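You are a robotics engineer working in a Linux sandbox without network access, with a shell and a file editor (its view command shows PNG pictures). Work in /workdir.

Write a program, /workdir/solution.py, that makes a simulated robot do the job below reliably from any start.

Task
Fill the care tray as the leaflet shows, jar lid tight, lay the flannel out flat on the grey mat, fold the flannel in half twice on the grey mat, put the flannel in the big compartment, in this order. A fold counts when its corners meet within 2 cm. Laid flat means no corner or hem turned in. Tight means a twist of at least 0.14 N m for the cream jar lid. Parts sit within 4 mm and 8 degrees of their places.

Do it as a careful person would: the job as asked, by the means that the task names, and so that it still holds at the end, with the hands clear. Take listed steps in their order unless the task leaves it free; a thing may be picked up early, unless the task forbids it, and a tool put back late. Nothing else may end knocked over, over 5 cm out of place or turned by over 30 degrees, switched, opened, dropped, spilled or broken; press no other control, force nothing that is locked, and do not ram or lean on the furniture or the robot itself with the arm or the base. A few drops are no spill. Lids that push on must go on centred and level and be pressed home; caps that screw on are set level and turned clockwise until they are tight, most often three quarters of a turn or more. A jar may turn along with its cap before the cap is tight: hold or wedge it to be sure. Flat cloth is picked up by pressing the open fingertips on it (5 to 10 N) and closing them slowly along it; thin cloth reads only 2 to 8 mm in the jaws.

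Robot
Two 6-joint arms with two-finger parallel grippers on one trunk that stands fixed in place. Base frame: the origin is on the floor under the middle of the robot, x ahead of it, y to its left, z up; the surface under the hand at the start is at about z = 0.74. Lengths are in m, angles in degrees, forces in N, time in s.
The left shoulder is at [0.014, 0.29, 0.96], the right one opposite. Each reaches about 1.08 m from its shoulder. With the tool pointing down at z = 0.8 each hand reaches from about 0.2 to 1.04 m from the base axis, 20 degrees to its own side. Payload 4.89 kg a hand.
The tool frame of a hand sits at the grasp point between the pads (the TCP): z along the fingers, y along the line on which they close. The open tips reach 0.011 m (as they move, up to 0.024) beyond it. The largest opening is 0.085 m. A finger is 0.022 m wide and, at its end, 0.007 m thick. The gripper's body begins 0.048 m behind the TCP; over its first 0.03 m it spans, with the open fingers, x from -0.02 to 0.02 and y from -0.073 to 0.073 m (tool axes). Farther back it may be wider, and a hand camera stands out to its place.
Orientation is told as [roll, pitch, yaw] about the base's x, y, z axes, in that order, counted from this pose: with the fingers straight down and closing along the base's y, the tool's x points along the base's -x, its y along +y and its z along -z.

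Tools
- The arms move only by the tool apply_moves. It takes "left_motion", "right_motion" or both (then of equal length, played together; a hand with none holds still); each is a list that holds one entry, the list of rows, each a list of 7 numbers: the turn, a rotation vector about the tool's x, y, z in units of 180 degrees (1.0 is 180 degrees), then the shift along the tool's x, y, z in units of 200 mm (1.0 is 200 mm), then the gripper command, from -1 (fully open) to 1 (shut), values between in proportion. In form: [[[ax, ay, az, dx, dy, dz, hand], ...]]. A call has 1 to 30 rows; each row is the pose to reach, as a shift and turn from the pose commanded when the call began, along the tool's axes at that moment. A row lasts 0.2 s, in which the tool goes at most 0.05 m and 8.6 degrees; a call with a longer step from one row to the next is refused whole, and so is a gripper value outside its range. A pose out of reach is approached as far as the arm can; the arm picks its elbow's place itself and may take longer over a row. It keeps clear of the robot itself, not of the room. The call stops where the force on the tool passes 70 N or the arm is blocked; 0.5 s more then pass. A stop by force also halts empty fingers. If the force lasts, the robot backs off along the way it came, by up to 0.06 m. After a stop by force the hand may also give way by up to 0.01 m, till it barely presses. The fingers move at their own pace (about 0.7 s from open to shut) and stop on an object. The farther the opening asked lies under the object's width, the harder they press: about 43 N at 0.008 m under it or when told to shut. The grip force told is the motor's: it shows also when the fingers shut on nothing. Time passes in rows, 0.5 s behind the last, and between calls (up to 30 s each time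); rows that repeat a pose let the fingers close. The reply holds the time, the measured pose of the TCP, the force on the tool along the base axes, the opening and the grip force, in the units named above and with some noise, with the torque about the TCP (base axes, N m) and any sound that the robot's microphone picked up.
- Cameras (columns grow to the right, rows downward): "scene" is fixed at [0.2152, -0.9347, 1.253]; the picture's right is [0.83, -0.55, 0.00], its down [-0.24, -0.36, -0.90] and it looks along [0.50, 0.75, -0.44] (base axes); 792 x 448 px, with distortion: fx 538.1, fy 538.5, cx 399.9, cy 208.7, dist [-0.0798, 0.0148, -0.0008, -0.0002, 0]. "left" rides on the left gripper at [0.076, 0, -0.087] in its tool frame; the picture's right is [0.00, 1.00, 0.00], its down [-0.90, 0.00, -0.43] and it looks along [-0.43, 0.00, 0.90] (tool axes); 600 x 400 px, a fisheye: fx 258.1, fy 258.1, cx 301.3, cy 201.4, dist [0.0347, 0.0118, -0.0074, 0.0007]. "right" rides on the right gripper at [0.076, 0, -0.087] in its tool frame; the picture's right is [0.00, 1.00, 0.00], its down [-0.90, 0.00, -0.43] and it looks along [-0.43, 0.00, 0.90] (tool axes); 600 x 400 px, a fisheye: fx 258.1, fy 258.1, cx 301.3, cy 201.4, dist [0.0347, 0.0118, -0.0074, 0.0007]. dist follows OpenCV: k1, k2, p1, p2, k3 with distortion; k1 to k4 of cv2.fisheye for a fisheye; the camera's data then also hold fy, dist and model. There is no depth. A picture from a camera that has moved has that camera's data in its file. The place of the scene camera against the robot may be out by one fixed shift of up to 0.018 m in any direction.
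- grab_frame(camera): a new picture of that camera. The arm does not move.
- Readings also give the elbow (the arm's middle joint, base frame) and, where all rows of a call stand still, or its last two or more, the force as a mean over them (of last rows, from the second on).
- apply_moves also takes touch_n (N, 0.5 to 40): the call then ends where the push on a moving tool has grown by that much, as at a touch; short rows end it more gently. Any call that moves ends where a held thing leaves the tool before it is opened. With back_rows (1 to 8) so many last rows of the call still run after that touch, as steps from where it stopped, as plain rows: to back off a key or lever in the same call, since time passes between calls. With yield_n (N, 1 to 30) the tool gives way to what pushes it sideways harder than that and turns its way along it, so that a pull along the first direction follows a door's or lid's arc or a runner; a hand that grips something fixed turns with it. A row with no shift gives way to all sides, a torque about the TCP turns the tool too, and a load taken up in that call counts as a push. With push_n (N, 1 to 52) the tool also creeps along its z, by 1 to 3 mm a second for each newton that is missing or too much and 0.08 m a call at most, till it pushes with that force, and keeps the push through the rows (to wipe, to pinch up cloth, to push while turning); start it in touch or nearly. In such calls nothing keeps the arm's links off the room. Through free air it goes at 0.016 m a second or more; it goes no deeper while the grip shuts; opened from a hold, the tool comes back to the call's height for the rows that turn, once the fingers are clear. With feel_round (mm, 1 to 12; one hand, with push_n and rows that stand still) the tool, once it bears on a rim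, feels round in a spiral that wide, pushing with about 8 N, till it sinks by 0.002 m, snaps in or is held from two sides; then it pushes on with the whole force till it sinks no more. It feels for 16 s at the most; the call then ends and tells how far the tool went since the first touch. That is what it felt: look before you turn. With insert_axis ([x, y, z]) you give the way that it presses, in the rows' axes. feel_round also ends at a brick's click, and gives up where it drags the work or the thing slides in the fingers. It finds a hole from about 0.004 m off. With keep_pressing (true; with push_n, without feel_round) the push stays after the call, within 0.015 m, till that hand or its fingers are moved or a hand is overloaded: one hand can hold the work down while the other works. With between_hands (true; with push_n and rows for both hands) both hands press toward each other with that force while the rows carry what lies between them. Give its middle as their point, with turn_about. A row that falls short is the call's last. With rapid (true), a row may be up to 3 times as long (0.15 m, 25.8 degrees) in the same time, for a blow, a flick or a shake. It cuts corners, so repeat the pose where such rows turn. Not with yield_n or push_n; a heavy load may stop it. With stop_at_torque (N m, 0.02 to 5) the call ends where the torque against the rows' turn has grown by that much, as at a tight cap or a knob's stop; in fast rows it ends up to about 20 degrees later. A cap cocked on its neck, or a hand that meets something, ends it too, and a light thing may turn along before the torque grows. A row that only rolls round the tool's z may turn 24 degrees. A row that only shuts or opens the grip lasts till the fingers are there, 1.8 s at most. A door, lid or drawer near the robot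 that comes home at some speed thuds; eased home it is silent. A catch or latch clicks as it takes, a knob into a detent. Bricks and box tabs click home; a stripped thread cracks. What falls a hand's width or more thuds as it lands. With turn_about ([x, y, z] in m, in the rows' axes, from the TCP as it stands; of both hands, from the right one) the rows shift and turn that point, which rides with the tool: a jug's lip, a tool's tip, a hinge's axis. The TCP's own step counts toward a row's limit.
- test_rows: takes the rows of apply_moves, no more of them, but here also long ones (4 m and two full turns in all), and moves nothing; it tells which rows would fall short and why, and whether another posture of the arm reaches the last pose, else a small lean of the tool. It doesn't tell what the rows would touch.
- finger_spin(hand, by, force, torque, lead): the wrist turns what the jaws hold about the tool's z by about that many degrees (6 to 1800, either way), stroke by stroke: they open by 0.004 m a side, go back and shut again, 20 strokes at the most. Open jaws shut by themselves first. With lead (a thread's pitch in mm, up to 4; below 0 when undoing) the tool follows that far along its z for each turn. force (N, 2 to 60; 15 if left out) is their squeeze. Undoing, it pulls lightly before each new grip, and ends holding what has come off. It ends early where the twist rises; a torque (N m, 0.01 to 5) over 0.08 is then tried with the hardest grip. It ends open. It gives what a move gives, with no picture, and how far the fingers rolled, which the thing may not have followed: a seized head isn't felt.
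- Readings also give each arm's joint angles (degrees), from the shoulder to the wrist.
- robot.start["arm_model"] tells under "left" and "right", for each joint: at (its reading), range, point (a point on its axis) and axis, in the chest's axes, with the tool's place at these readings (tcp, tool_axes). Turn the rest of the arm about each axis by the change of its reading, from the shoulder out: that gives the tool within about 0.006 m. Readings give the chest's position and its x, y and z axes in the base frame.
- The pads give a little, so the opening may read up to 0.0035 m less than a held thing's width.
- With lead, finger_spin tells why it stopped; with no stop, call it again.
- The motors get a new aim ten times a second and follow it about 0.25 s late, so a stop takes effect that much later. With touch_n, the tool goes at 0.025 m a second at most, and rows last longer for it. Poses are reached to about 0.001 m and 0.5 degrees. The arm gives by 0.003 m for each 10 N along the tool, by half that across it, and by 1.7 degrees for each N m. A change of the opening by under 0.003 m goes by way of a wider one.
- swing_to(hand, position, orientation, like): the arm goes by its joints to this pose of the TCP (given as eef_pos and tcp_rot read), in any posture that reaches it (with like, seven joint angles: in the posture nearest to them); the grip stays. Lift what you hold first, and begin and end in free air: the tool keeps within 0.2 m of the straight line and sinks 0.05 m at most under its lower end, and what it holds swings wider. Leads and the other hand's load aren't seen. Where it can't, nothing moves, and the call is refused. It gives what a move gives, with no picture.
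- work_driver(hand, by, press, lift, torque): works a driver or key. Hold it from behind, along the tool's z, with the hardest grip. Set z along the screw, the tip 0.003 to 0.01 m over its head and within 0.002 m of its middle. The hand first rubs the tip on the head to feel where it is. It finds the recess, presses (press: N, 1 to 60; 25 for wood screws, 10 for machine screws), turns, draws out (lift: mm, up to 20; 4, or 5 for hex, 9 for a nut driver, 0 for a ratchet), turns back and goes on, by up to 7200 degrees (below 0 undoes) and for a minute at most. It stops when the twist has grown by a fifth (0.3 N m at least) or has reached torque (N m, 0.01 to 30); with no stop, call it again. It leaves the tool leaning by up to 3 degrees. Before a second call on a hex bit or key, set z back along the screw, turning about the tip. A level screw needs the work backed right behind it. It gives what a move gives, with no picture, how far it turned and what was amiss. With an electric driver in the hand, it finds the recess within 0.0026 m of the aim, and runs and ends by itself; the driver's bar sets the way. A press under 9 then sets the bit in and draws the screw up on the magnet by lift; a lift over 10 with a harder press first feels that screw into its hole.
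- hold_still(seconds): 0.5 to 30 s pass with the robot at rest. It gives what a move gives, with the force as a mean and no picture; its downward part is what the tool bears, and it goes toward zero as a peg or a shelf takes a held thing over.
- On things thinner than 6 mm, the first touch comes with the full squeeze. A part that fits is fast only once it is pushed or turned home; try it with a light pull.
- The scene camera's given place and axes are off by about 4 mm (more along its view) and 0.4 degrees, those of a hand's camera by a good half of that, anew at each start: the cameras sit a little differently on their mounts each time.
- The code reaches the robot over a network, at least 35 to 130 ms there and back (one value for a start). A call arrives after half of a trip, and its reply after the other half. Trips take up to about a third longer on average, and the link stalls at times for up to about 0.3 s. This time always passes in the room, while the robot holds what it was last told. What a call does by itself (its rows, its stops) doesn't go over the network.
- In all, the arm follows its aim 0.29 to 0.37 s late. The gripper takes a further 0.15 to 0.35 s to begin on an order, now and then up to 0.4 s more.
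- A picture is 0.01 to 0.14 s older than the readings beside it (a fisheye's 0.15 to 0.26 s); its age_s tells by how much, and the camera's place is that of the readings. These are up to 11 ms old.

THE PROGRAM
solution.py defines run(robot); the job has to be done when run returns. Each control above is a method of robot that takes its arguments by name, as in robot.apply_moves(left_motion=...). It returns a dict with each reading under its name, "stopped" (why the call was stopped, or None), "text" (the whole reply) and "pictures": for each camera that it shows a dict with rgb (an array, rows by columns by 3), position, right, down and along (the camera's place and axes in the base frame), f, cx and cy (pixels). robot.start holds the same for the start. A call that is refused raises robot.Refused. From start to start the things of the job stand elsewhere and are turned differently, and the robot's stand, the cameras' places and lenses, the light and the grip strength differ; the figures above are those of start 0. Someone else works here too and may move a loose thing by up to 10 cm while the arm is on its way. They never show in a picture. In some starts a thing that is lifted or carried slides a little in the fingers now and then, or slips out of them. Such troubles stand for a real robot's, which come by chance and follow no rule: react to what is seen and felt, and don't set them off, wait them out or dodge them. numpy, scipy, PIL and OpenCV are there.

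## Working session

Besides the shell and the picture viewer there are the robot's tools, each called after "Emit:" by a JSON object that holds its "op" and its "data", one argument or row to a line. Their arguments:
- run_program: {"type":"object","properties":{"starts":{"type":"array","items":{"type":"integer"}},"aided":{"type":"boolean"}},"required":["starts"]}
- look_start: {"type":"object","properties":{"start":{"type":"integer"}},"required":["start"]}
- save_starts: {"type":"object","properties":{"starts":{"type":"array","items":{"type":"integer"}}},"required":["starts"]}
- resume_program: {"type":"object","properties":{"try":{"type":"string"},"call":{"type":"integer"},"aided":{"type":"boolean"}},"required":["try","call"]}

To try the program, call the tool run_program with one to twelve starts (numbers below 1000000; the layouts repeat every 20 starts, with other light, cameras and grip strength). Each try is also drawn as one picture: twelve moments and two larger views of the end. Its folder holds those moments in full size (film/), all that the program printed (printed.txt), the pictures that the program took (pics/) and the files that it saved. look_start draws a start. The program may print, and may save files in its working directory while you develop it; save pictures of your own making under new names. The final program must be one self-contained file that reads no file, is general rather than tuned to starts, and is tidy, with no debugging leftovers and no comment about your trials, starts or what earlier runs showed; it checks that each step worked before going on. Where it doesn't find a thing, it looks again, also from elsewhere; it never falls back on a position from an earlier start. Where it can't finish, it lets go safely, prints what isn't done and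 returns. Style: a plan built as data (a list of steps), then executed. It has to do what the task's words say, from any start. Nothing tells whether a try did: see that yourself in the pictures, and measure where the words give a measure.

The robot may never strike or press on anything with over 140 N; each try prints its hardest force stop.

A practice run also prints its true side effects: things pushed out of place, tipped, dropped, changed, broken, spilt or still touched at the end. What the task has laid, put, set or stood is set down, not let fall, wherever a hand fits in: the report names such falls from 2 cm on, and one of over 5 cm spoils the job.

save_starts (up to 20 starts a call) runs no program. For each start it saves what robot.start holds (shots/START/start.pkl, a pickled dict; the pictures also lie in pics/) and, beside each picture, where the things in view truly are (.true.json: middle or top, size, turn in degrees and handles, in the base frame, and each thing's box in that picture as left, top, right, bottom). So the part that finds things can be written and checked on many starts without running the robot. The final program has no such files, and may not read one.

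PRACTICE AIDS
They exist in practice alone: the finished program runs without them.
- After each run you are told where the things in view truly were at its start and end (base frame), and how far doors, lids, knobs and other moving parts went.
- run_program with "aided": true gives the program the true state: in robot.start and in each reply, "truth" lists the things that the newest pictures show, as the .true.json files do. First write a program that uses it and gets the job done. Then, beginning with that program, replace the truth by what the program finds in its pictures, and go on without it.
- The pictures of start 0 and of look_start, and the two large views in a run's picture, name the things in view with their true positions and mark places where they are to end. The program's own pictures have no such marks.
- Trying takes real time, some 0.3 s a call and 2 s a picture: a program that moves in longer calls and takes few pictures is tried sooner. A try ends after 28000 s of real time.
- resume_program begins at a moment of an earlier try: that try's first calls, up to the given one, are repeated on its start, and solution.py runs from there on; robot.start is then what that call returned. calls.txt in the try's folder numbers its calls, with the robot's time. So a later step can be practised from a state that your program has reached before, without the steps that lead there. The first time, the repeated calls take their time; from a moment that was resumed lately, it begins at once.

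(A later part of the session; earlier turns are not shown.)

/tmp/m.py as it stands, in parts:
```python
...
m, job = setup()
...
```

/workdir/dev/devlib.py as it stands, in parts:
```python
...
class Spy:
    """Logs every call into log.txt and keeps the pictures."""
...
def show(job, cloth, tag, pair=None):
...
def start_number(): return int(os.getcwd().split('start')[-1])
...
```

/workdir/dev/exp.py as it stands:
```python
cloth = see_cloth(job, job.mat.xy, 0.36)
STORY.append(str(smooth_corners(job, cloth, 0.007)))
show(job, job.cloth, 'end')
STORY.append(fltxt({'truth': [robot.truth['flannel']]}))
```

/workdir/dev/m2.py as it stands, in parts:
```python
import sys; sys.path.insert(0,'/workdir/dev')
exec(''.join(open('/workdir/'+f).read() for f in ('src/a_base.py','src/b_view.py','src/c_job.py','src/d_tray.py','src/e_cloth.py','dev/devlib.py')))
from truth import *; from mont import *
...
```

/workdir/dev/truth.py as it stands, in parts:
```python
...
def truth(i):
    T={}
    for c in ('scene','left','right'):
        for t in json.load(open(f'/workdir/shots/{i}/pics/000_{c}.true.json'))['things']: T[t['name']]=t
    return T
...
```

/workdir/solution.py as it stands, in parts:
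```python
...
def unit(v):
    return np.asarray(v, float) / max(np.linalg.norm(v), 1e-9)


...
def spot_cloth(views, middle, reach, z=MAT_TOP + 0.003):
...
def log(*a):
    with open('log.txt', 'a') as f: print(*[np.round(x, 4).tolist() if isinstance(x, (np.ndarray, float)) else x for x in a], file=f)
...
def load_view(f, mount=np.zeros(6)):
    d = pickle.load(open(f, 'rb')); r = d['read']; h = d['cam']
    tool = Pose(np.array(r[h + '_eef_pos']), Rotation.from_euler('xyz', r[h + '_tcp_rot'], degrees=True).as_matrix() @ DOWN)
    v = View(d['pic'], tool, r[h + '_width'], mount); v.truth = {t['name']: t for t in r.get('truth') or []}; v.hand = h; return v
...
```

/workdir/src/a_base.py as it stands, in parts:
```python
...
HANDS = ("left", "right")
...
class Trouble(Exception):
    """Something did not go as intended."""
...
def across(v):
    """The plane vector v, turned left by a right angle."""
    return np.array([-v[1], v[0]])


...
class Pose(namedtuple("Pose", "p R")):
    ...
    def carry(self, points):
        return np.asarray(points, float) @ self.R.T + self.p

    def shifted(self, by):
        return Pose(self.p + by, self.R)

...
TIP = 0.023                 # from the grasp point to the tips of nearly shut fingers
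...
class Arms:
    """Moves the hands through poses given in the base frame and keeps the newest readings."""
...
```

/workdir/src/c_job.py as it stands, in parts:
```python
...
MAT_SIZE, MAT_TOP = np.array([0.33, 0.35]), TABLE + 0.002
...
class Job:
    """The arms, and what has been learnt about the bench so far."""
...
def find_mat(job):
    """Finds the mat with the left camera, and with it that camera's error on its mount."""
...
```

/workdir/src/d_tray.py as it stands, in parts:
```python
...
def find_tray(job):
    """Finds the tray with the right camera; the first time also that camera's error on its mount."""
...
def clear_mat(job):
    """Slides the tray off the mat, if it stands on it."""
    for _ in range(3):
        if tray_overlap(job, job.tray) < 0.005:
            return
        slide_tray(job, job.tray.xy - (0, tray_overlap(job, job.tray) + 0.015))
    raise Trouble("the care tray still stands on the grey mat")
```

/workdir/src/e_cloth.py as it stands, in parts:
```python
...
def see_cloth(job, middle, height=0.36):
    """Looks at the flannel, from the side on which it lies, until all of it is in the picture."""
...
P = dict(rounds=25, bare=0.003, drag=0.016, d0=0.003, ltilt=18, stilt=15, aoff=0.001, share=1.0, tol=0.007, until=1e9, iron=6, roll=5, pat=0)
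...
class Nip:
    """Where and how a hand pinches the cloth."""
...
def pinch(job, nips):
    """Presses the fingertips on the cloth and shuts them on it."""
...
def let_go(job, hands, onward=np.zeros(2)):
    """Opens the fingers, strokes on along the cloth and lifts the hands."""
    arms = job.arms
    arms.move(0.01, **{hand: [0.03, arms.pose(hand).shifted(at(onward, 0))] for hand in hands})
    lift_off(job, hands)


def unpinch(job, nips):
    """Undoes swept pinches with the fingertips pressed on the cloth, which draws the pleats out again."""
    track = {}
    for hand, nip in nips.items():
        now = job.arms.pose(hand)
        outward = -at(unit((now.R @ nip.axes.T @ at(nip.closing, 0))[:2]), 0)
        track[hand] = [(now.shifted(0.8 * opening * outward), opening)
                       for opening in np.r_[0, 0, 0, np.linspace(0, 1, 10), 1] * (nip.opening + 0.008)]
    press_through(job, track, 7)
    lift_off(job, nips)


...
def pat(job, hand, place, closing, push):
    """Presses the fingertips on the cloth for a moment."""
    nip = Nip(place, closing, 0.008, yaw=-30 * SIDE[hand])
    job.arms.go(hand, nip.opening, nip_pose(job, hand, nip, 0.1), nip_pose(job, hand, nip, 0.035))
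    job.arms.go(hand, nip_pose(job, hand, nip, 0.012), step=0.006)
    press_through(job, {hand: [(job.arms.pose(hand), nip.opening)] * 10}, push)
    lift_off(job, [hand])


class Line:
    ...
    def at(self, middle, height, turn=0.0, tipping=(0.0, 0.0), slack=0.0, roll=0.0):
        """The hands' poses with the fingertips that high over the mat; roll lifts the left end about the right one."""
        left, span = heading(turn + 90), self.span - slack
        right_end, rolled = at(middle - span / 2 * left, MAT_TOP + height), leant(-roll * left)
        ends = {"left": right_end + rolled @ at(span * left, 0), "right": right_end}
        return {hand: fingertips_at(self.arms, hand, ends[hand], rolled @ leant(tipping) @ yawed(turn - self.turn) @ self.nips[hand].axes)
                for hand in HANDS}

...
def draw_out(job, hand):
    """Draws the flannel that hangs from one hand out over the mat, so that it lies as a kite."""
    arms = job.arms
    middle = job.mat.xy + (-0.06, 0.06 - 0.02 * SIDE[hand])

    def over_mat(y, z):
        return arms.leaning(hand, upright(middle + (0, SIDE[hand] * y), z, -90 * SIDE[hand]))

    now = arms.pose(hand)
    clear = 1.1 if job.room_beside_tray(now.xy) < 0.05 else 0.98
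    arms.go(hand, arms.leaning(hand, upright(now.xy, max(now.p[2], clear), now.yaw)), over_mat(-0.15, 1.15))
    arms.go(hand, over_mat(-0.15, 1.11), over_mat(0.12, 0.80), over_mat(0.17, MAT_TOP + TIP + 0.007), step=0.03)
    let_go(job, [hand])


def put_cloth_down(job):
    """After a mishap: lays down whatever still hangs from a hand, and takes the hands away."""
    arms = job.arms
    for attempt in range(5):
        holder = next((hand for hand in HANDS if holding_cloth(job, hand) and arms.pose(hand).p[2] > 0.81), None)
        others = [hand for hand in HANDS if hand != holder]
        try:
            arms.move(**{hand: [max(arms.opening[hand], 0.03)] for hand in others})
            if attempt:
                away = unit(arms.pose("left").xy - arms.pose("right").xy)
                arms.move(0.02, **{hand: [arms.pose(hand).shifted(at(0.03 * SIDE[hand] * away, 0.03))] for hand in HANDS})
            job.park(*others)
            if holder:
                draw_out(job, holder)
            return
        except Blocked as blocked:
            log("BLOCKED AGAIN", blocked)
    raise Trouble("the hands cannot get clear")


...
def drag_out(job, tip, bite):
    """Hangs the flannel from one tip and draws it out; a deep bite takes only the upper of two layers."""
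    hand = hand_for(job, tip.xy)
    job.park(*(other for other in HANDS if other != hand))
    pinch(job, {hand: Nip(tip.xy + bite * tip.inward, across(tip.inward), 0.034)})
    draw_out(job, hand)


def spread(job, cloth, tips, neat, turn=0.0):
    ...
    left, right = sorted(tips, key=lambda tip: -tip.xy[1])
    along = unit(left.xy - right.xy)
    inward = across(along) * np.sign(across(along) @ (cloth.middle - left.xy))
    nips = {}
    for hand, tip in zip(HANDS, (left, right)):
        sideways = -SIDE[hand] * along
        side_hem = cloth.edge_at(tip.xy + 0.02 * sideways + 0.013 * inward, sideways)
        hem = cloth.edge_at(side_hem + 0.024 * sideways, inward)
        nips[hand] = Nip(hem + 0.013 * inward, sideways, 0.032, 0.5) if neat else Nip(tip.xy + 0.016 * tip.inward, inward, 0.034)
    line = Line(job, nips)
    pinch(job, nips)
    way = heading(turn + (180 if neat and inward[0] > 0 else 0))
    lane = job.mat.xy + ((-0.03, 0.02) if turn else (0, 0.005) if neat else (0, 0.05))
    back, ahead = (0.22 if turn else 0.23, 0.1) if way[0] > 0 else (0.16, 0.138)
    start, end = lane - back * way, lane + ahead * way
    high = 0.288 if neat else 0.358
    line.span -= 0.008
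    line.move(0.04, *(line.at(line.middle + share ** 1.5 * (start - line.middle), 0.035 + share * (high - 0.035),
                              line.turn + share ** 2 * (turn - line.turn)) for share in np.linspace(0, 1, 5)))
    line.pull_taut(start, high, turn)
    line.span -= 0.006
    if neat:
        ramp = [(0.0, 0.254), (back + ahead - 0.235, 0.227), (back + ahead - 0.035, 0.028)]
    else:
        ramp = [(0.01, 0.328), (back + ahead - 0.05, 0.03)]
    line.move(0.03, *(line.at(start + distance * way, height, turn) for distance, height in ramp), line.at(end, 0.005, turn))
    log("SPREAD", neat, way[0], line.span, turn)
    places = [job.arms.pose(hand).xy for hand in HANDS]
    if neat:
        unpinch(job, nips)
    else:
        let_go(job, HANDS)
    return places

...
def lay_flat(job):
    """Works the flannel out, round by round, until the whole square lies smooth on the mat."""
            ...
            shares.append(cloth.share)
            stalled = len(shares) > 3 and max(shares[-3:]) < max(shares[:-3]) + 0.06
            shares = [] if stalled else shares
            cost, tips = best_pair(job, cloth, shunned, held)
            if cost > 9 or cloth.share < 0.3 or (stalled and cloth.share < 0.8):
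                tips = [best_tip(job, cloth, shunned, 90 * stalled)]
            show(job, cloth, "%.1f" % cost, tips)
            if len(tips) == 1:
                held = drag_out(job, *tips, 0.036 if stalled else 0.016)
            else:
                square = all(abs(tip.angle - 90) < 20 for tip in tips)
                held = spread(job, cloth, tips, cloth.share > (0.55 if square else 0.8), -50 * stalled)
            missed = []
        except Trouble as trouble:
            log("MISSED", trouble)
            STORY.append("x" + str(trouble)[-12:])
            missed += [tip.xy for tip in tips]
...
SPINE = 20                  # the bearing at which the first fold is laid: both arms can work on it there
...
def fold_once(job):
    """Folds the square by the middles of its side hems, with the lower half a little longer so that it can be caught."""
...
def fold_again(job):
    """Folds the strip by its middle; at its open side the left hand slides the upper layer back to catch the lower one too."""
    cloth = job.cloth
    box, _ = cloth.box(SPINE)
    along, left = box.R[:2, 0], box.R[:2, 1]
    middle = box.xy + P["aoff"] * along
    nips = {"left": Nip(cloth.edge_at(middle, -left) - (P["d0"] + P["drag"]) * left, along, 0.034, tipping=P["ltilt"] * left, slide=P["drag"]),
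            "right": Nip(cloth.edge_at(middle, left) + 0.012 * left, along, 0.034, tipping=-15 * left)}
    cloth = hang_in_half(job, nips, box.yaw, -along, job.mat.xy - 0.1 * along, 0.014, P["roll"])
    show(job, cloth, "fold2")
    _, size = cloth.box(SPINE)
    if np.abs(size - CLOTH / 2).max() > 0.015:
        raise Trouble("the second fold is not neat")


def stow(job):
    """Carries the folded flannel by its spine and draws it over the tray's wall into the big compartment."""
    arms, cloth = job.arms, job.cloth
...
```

View /workdir/view/e.png

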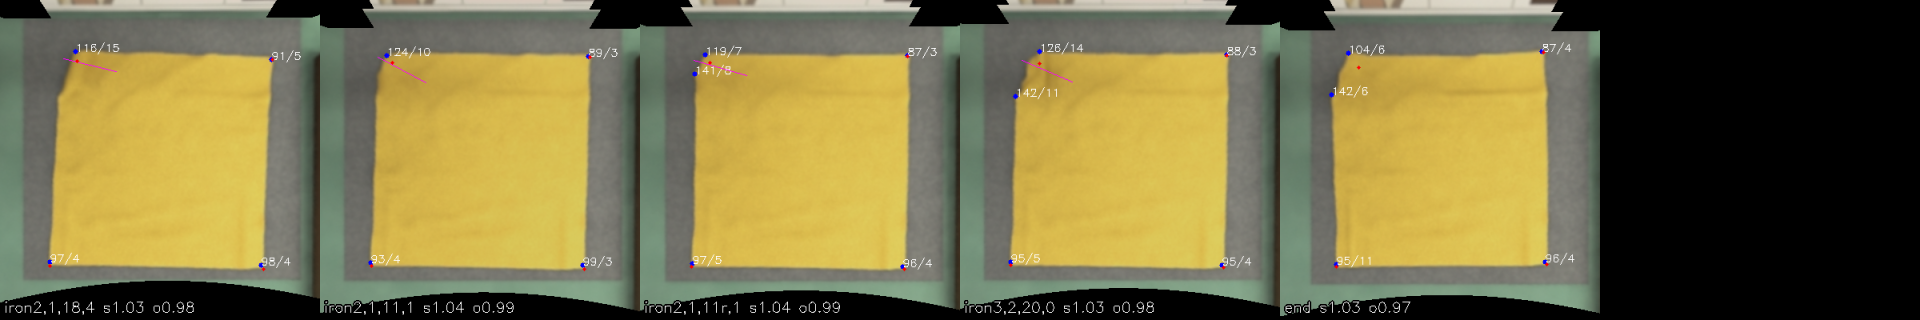

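```bash
cd /workdir; cat > /tmp/an.py <<'EOF'
import sys, glob, re, pickle; sys.path.insert(0,'/workdir')
from solution import *
rows=[]
for d in sorted(glob.glob('/workdir/runs/03[24]_start*')):
    L=open(d+'/log.txt').read().split('\n')
    v=[float(x) for x in re.findall(r'-?\d+\.?\d*(?:e-?\d+)?', next(l for l in L if l.startswith('mat ')))]
    last=None; prev=''
    for l in L:
        m=re.match(r'#(\d+) pic (\w+)',l)
        if m: last=int(m.group(1))
        if l.startswith('SPREAD'): prev='S'
        if l.startswith('flat?'):
            view=load_view(d+'/p%03d.pkl'%last, np.array(v[4:]))
            if view.hand!='left' or 'flannel' not in view.truth: continue
            T=np.array(view.truth['flannel']['own_corners'])
            cl=spot_cloth([view], T[:,:2].mean(0), 0.3)
            if cl is None or cl.share<0.95: continue
            corners,flaws=cl.flaws(v[3])
            out=np.array([unit(c-cl.middle) for c in corners]); fl=flaws-out*np.minimum((flaws*out).sum(1,keepdims=True),0)
            for k in range(4):
                t=T[np.linalg.norm(T[:,:2]-corners[k],axis=1).argmin()]
                tip=min(cl.tips,key=lambda p:np.linalg.norm(p.xy-corners[k]))
                rows.append((d[-3:],last,prev,k,np.linalg.norm(fl[k])*1e3,tip.angle,tip.rough,(corners[k]-t[:2])@out[k]*1e3,np.linalg.norm(corners[k]+flaws[k]-t[:2])*1e3,(t[2]-0.743)*1e3))
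            prev='i'
pickle.dump(rows,open('/tmp/rows.pkl','wb'))
print(len(rows))
for r in sorted(rows,key=lambda r:-r[7])[:60]: print(r[0],r[1],r[2],r[3],'flaw %.0f ang %.0f rough %.0f hidden %.0f trueoff %.0f z %.0f'%r[4:])
A=np.array([r[4:] for r in rows])
for lo,hi in ((0,4),(4,7),(7,10),(10,14),(14,40)):
    m=(A[:,0]>=lo)&(A[:,0]<hi); print(lo,hi,m.sum(),'hidden>4:',(A[m,3]>4).sum(),'ang ok',np.percentile(A[m&(A[:,3]<=4),1],[10,50,90]).round(),'trueoff',np.percentile(A[m,4],[50,90,100]).round())
EOF
python3 /tmp/an.py
```

```text
484
t87 158 i 2 flaw 13 ang 81 rough 14 hidden 34 trueoff 45 z 0
t87 250 i 2 flaw 16 ang 79 rough 12 hidden 34 trueoff 45 z 0
t87 257 i 2 flaw 13 ang 84 rough 13 hidden 34 trueoff 44 z 0
t87 151 i 2 flaw 16 ang 79 rough 13 hidden 33 trueoff 44 z 0
t87 242 S 2 flaw 15 ang 82 rough 13 hidden 31 trueoff 42 z 1
t87 143 S 2 flaw 16 ang 75 rough 14 hidden 30 trueoff 41 z 1
t87 97 S 2 flaw 21 ang 81 rough 10 hidden 26 trueoff 36 z 4
t87 105 i 2 flaw 20 ang 78 rough 10 hidden 26 trueoff 35 z 5
t87 112 i 2 flaw 12 ang 87 rough 10 hidden 24 trueoff 33 z 5
t87 204 i 2 flaw 19 ang 87 rough 10 hidden 24 trueoff 37 z 6
t87 211 i 2 flaw 15 ang 93 rough 9 hidden 24 trueoff 34 z 5
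t87 196 S 2 flaw 17 ang 81 rough 15 hidden 23 trueoff 34 z 6
117 116 S 2 flaw 9 ang 109 rough 39 hidden 23 trueoff 26 z 0
104 66 S 3 flaw 3 ang 114 rough 50 hidden 20 trueoff 22 z 6
104 84 i 3 flaw 5 ang 114 rough 52 hidden 20 trueoff 23 z 6
117 142 i 2 flaw 8 ang 97 rough 18 hidden 20 trueoff 31 z 1
108 69 i 2 flaw 13 ang 101 rough 17 hidden 19 trueoff 28 z 0
104 93 i 3 flaw 4 ang 112 rough 52 hidden 19 trueoff 22 z 6
t94 114 i 2 flaw 9 ang 113 rough 22 hidden 18 trueoff 26 z 0
117 135 i 2 flaw 16 ang 91 rough 26 hidden 18 trueoff 30 z 2
105 126 S 0 flaw 32 ang 110 rough 5 hidden 18 trueoff 38 z 0
t94 107 i 2 flaw 12 ang 121 rough 20 hidden 18 trueoff 30 z 0
108 77 i 2 flaw 11 ang 116 rough 18 hidden 17 trueoff 26 z 0
104 135 i 2 flaw 14 ang 96 rough 7 hidden 17 trueoff 25 z 0
117 104 i 1 flaw 23 ang 114 rough 11 hidden 16 trueoff 35 z 0
104 117 S 2 flaw 9 ang 94 rough 11 hidden 16 trueoff 24 z 0
t83 127 i 2 flaw 9 ang 92 rough 11 hidden 16 trueoff 18 z 0
t81 72 i 1 flaw 13 ang 96 rough 8 hidden 15 trueoff 24 z 0
105 173 i 3 flaw 13 ang 97 rough 5 hidden 15 trueoff 20 z 0
t83 119 S 2 flaw 9 ang 91 rough 14 hidden 15 trueoff 17 z 0
t81 64 S 1 flaw 12 ang 95 rough 9 hidden 15 trueoff 22 z 0
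t81 80 i 1 flaw 14 ang 98 rough 8 hidden 14 trueoff 25 z 0
105 150 S 1 flaw 20 ang 123 rough 24 hidden 14 trueoff 30 z 16
104 148 i 2 flaw 15 ang 98 rough 33 hidden 14 trueoff 22 z 5
108 50 S 2 flaw 16 ang 93 rough 12 hidden 14 trueoff 24 z 0
117 72 S 1 flaw 20 ang 113 rough 10 hidden 13 trueoff 26 z 0
t84 232 i 2 flaw 18 ang 115 rough 8 hidden 13 trueoff 27 z 0
117 91 i 1 flaw 17 ang 117 rough 12 hidden 13 trueoff 26 z 0
103 132 i 1 flaw 3 ang 88 rough 13 hidden 12 trueoff 24 z 3
103 141 i 1 flaw 4 ang 88 rough 11 hidden 12 trueoff 24 z 3
t87 131 i 2 flaw 15 ang 118 rough 8 hidden 12 trueoff 27 z 3
105 75 S 0 flaw 9 ang 88 rough 24 hidden 12 trueoff 16 z 10
t87 230 i 2 flaw 13 ang 115 rough 10 hidden 11 trueoff 25 z 2
t87 124 S 2 flaw 20 ang 121 rough 11 hidden 11 trueoff 26 z 6
t87 223 S 2 flaw 19 ang 121 rough 12 hidden 11 trueoff 27 z 6
t87 78 i 2 flaw 12 ang 112 rough 9 hidden 11 trueoff 25 z 0
105 100 i 2 flaw 6 ang 109 rough 7 hidden 11 trueoff 16 z 0
t87 177 i 2 flaw 12 ang 105 rough 8 hidden 11 trueoff 23 z 0
t84 223 S 2 flaw 15 ang 110 rough 14 hidden 10 trueoff 25 z 0
105 150 S 3 flaw 4 ang 103 rough 19 hidden 10 trueoff 14 z 0
t87 71 S 2 flaw 18 ang 117 rough 18 hidden 10 trueoff 25 z 0
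t86 191 i 2 flaw 5 ang 96 rough 9 hidden 10 trueoff 16 z 0
105 158 i 3 flaw 5 ang 99 rough 14 hidden 10 trueoff 15 z 0
t93 234 i 0 flaw 6 ang 88 rough 9 hidden 10 trueoff 15 z 0
t93 207 S 0 flaw 4 ang 96 rough 10 hidden 10 trueoff 10 z 0
t83 119 S 0 flaw 10 ang 113 rough 15 hidden 10 trueoff 19 z 13
t87 184 i 2 flaw 12 ang 113 rough 8 hidden 9 trueoff 23 z 0
t99 109 i 2 flaw 7 ang 85 rough 8 hidden 9 trueoff 18 z 0
105 114 i 2 flaw 7 ang 115 rough 4 hidden 9 trueoff 15 z 0
t84 232 i 3 flaw 4 ang 54 rough 50 hidden 9 trueoff 10 z 19
0 4 203 hidden>4: 10 ang ok [ 88.  96. 102.] trueoff [ 3.  6. 24.]
4 7 136 hidden>4: 17 ang ok [ 90.  98. 105.] trueoff [ 4. 10. 23.]
7 10 59 hidden>4: 22 ang ok [ 88.  98. 117.] trueoff [10. 18. 31.]
10 14 43 hidden>4: 29 ang ok [ 92.  99. 110.] trueoff [17. 27. 45.]
14 40 43 hidden>4: 32 ang ok [ 95. 107. 120.] trueoff [25. 38. 45.]
```

```bash
cd /workdir; python3 - <<'EOF'
s = open('src/e_cloth.py').read()
def rep(a, b, n=1):
    global s
    assert s.count(a) == n, (a, s.count(a))
    s = s.replace(a, b)
rep('''    """Undoes swept pinches with the fingertips pressed on the cloth, which draws the pleats out again."""''','''    """Undoes pinches with the fingertips pressed on the cloth, which draws the pleats out again."""''')
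rep('now.shifted(0.8 * opening * outward)', 'now.shifted(1.6 * nip.sweep * opening * outward)')
rep('''over_mat(0.17, MAT_TOP + TIP + 0.007), step=0.03)
    let_go(job, [hand])
''', '''over_mat(0.17, MAT_TOP + TIP + 0.007), step=0.03)
''')
rep('''                draw_out(job, holder)
''', '''                draw_out(job, holder)
                let_go(job, [holder])
''')
rep('''    pinch(job, {hand: Nip(tip.xy + bite * tip.inward, across(tip.inward), 0.034)})
    draw_out(job, hand)
''', '''    nips = {hand: Nip(tip.xy + bite * tip.inward, across(tip.inward), 0.034)}
    pinch(job, nips)
    draw_out(job, hand)
    unpinch(job, nips)
''')
rep('''    if neat:
        unpinch(job, nips)
    else:
        let_go(job, HANDS)
''', '''    unpinch(job, nips)
''')
rep('0.036 if stalled else 0.016', '0.036 if stalled else P["bite"]')
rep('Nip(tip.xy + 0.016 * tip.inward, inward, 0.034)', 'Nip(tip.xy + P["rbite"] * tip.inward, inward, 0.034)')
rep('pat=0)', 'pat=8, bite=0.016, rbite=0.016)')
rep('nip = Nip(place, closing, 0.008,', 'nip = Nip(place, closing, 0.012,')
rep('''        raise Trouble("the second fold is not neat")
''', '''        raise Trouble("the second fold is not neat")
    box, size = cloth.box(SPINE)
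    pat(job, "left", box.carry(at(size / 2 - 0.016, 0))[:2], box.R[:2, 1], P["pat"])
    show(job, see_cloth(job, box.xy, 0.28), "fold2")
''')
open('src/e_cloth.py', 'w').write(s)
EOF
cat > dev/t6.py <<'EOF'
def run(robot):
    robot = Spy(robot); job = Job(Arms(robot)); n = start_number()
    try:
        find_mat(job); log('mat', job.mat.p, job.mat.yaw, job.mount_error['left'])
        find_tray(job); clear_mat(job); log('tray', job.tray.p, job.tray.yaw, job.mount_error['right'])
        P['until'] = 380
        if n % 2: P.update(bite=0.032, rbite=0.026)
        log('CYCLE', P['bite'])
        try:
            lay_flat(job); fold_once(job); fold_again(job); stow(job)
        except Trouble as e:
            log('TROUBLE', e); STORY.append('TROUBLE %s' % e); put_cloth_down(job)
    except Trouble as e: print('TROUBLE', e); log('TROUBLE', e)
EOF
dev/mk t6; cat dev/mock.py /tmp/m.py; python3 /tmp/m.py 2>&1 | tail -20
```

```text
import sys, os, glob, pickle; sys.path.insert(0, '/workdir'); sys.path.insert(0, '/workdir/dev')
os.makedirs('/tmp/mock_start20', exist_ok=True); os.chdir('/tmp/mock_start20')
from solution import *
import solution, truth as T
class Mock:
    class Refused(Exception): pass
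    def __init__(s):
        s.start = dict(T.start(0)); s.r = {k: v for k, v in s.start.items() if k not in ('pictures', 'truth')}; s.truth = {}; s.n = 0; s.pic = None
    def apply_moves(s, **kw):
        for h in HANDS:
            if h + '_motion' in kw:
                rows = np.array(kw[h + '_motion'][0]); assert 1 <= len(rows) <= 30, len(rows)
                o = Pose(np.array(s.r[h + '_eef_pos']), Rotation.from_euler('xyz', s.r[h + '_tcp_rot'], degrees=True).as_matrix() @ DOWN); prev = o
                for r in rows:
                    p = o @ Pose(r[3:6] * 0.2, turned(r[:3] * np.pi)); assert np.linalg.norm(p.p - prev.p) <= 0.05 and angle_between(p.R, prev.R) <= 8.6 and abs(r[6]) <= 1; prev = p
                s.r[h + '_eef_pos'] = p.p; s.r[h + '_tcp_rot'] = Rotation.from_matrix(p.R @ DOWN).as_euler('xyz', degrees=True); s.r[h + '_width'] = max(0.002, (1 - r[6]) / 2 * OPEN)
                if VERB: print(h[0], len(rows), np.round(p.p, 3), np.round(s.r[h + '_tcp_rot']), round(s.r[h + '_width'], 3), {k: v for k, v in kw.items() if 'motion' not in k} or '')
        return dict(s.r, stopped=None, text='')
    def grab_frame(s, camera): return {'pictures': {camera: s.pic}}
VERB = False
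def setup(run='026_start20'):
    m = Mock(); job = Job(Arms(m)); job.mat = Pose(np.array([0.628, 0.045, MAT_TOP]), np.eye(3)); job.tray = Pose(np.array([0.859, -0.38, TABLE]), yawed(-175))
    return m, job
def cloth_of(f):
    v = load_view(f); return spot_cloth([v], np.array([0.62, 0.05]), 0.3)
exec(open('/workdir/dev/mock.py').read())
m, job = setup()
L = [l.split() for l in open('/workdir/runs/032_start82/log.txt') if l.startswith('SHOW')]
cl = [spot_cloth([load_view('/workdir/runs/032_start82/p%03d.pkl' % int(w[1]))], np.array([0.72, 0.05 + 0.2 * (k == 0)]), 0.3) for k, w in enumerate(L[:7])]
job.mat = Pose(np.array([0.728, 0.045, MAT_TOP]), np.eye(3))
solution.see_cloth = lambda *a: job.cloth; solution.show = lambda *a: None; solution.find_tray_again = lambda *a: None
VERB = True
drag_out(job, best_tip(job, cl[0], lambda t: 0)); print('--')
c, tips = best_pair(job, cl[1], lambda t: 0, None); spread(job, cl[1], tips, False); print('--')
VERB = False
c, tips = best_pair(job, cl[2], lambda t: 0, None); spread(job, cl[2], tips, True); spread(job, cl[2], tips, True, -50); spread(job, cl[2], tips, True, 0, True)
job.cloth = cl[3]; print(smooth_corners(job, cl[3], 0.001)); fold_once.__call__
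job.cloth = cl[5]; stow(job); print('ok')
Traceback (most recent call last):
  File "/tmp/m.py", line 8, in <module>
    drag_out(job, best_tip(job, cl[0], lambda t: 0)); print('--')
                  ~~~~~~~~^^^^^^^^^^^^^^^^^^^^^^^^^
TypeError: best_tip() missing 1 required positional argument: 'angle'
```

```bash
cd /workdir; sed -i 's/best_tip(job, cl\[0\], lambda t: 0))/best_tip(job, cl[0], lambda t: 0, 0), 0.016)/; s/; spread(job, cl\[2\], tips, True, 0, True)//; s/; fold_once.__call__//' /tmp/m.py; cat >> /tmp/m.py <<'EOF'
for f, k in ((fold_once, 3), (fold_again, 4)):
    job.cloth = cl[k]; solution.see_cloth = lambda *a: cl[k + (f is fold_again)]
    try: f(job); print('ok')
    except Trouble as e: print(e)
EOF
python3 /tmp/m.py 2>&1 | tail -32
```

```text
l 3 [0.763 0.308 0.766] [  0.   0. -65.] 0.034 
l 15 [0.763 0.308 0.766] [  0.   0. -65.] 0.002 {'push_n': 8}
l 15 [ 0.668 -0.065  1.15 ] [  0.   0. -90.] 0.002 
l 18 [0.668 0.255 0.772] [  0.   0. -90.] 0.002 
l 14 [0.668 0.255 0.772] [  0.   0. -90.] 0.042 {'push_n': 7}
l 4 [0.668 0.255 0.88 ] [  0.   0. -90.] 0.042 
--
l 14 [0.619 0.336 0.863] [  0.   0. -84.] 0.034 
r 14 [0.643 0.057 0.865] [ 0.  0. 96.] 0.034 
l 3 [0.619 0.336 0.78 ] [  0.   0. -84.] 0.034 
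r 3 [0.643 0.057 0.782] [ 0.  0. 96.] 0.034 
l 3 [0.619 0.336 0.766] [  0.   0. -84.] 0.034 
r 3 [0.643 0.057 0.768] [ 0.  0. 96.] 0.034 
l 15 [0.619 0.336 0.766] [  0.   0. -84.] 0.002 {'push_n': 8}
r 15 [0.643 0.057 0.768] [ 0.  0. 96.] 0.002 {'push_n': 8}
l 13 [0.498 0.231 1.123] [  0.   0. -89.] 0.002 
r 13 [ 0.498 -0.041  1.123] [ 0.  0. 91.] 0.002 
l 25 [0.498 0.28  1.123] [  0.   0. -89.] 0.002 {'touch_n': 2.5}
r 25 [ 0.498 -0.09   1.123] [ 0.  0. 91.] 0.002 {'touch_n': 2.5}
l 1 [0.498 0.28  1.123] [  0.   0. -89.] 0.002 {'touch_n': 2.5}
r 1 [ 0.498 -0.09   1.123] [ 0.  0. 91.] 0.002 {'touch_n': 2.5}
l 18 [0.828 0.277 0.77 ] [  0.   0. -89.] 0.002 
r 18 [ 0.828 -0.087  0.77 ] [ 0.  0. 91.] 0.002 
l 14 [0.828 0.277 0.77 ] [  0.   0. -89.] 0.042 {'push_n': 7}
r 14 [ 0.828 -0.087  0.77 ] [ 0.  0. 91.] 0.042 {'push_n': 7}
l 4 [0.828 0.277 0.88 ] [  0.   0. -89.] 0.042 
r 4 [ 0.828 -0.087  0.88 ] [ 0.  0. 91.] 0.042 
--
False
ok
the first fold is not neat
ok
```

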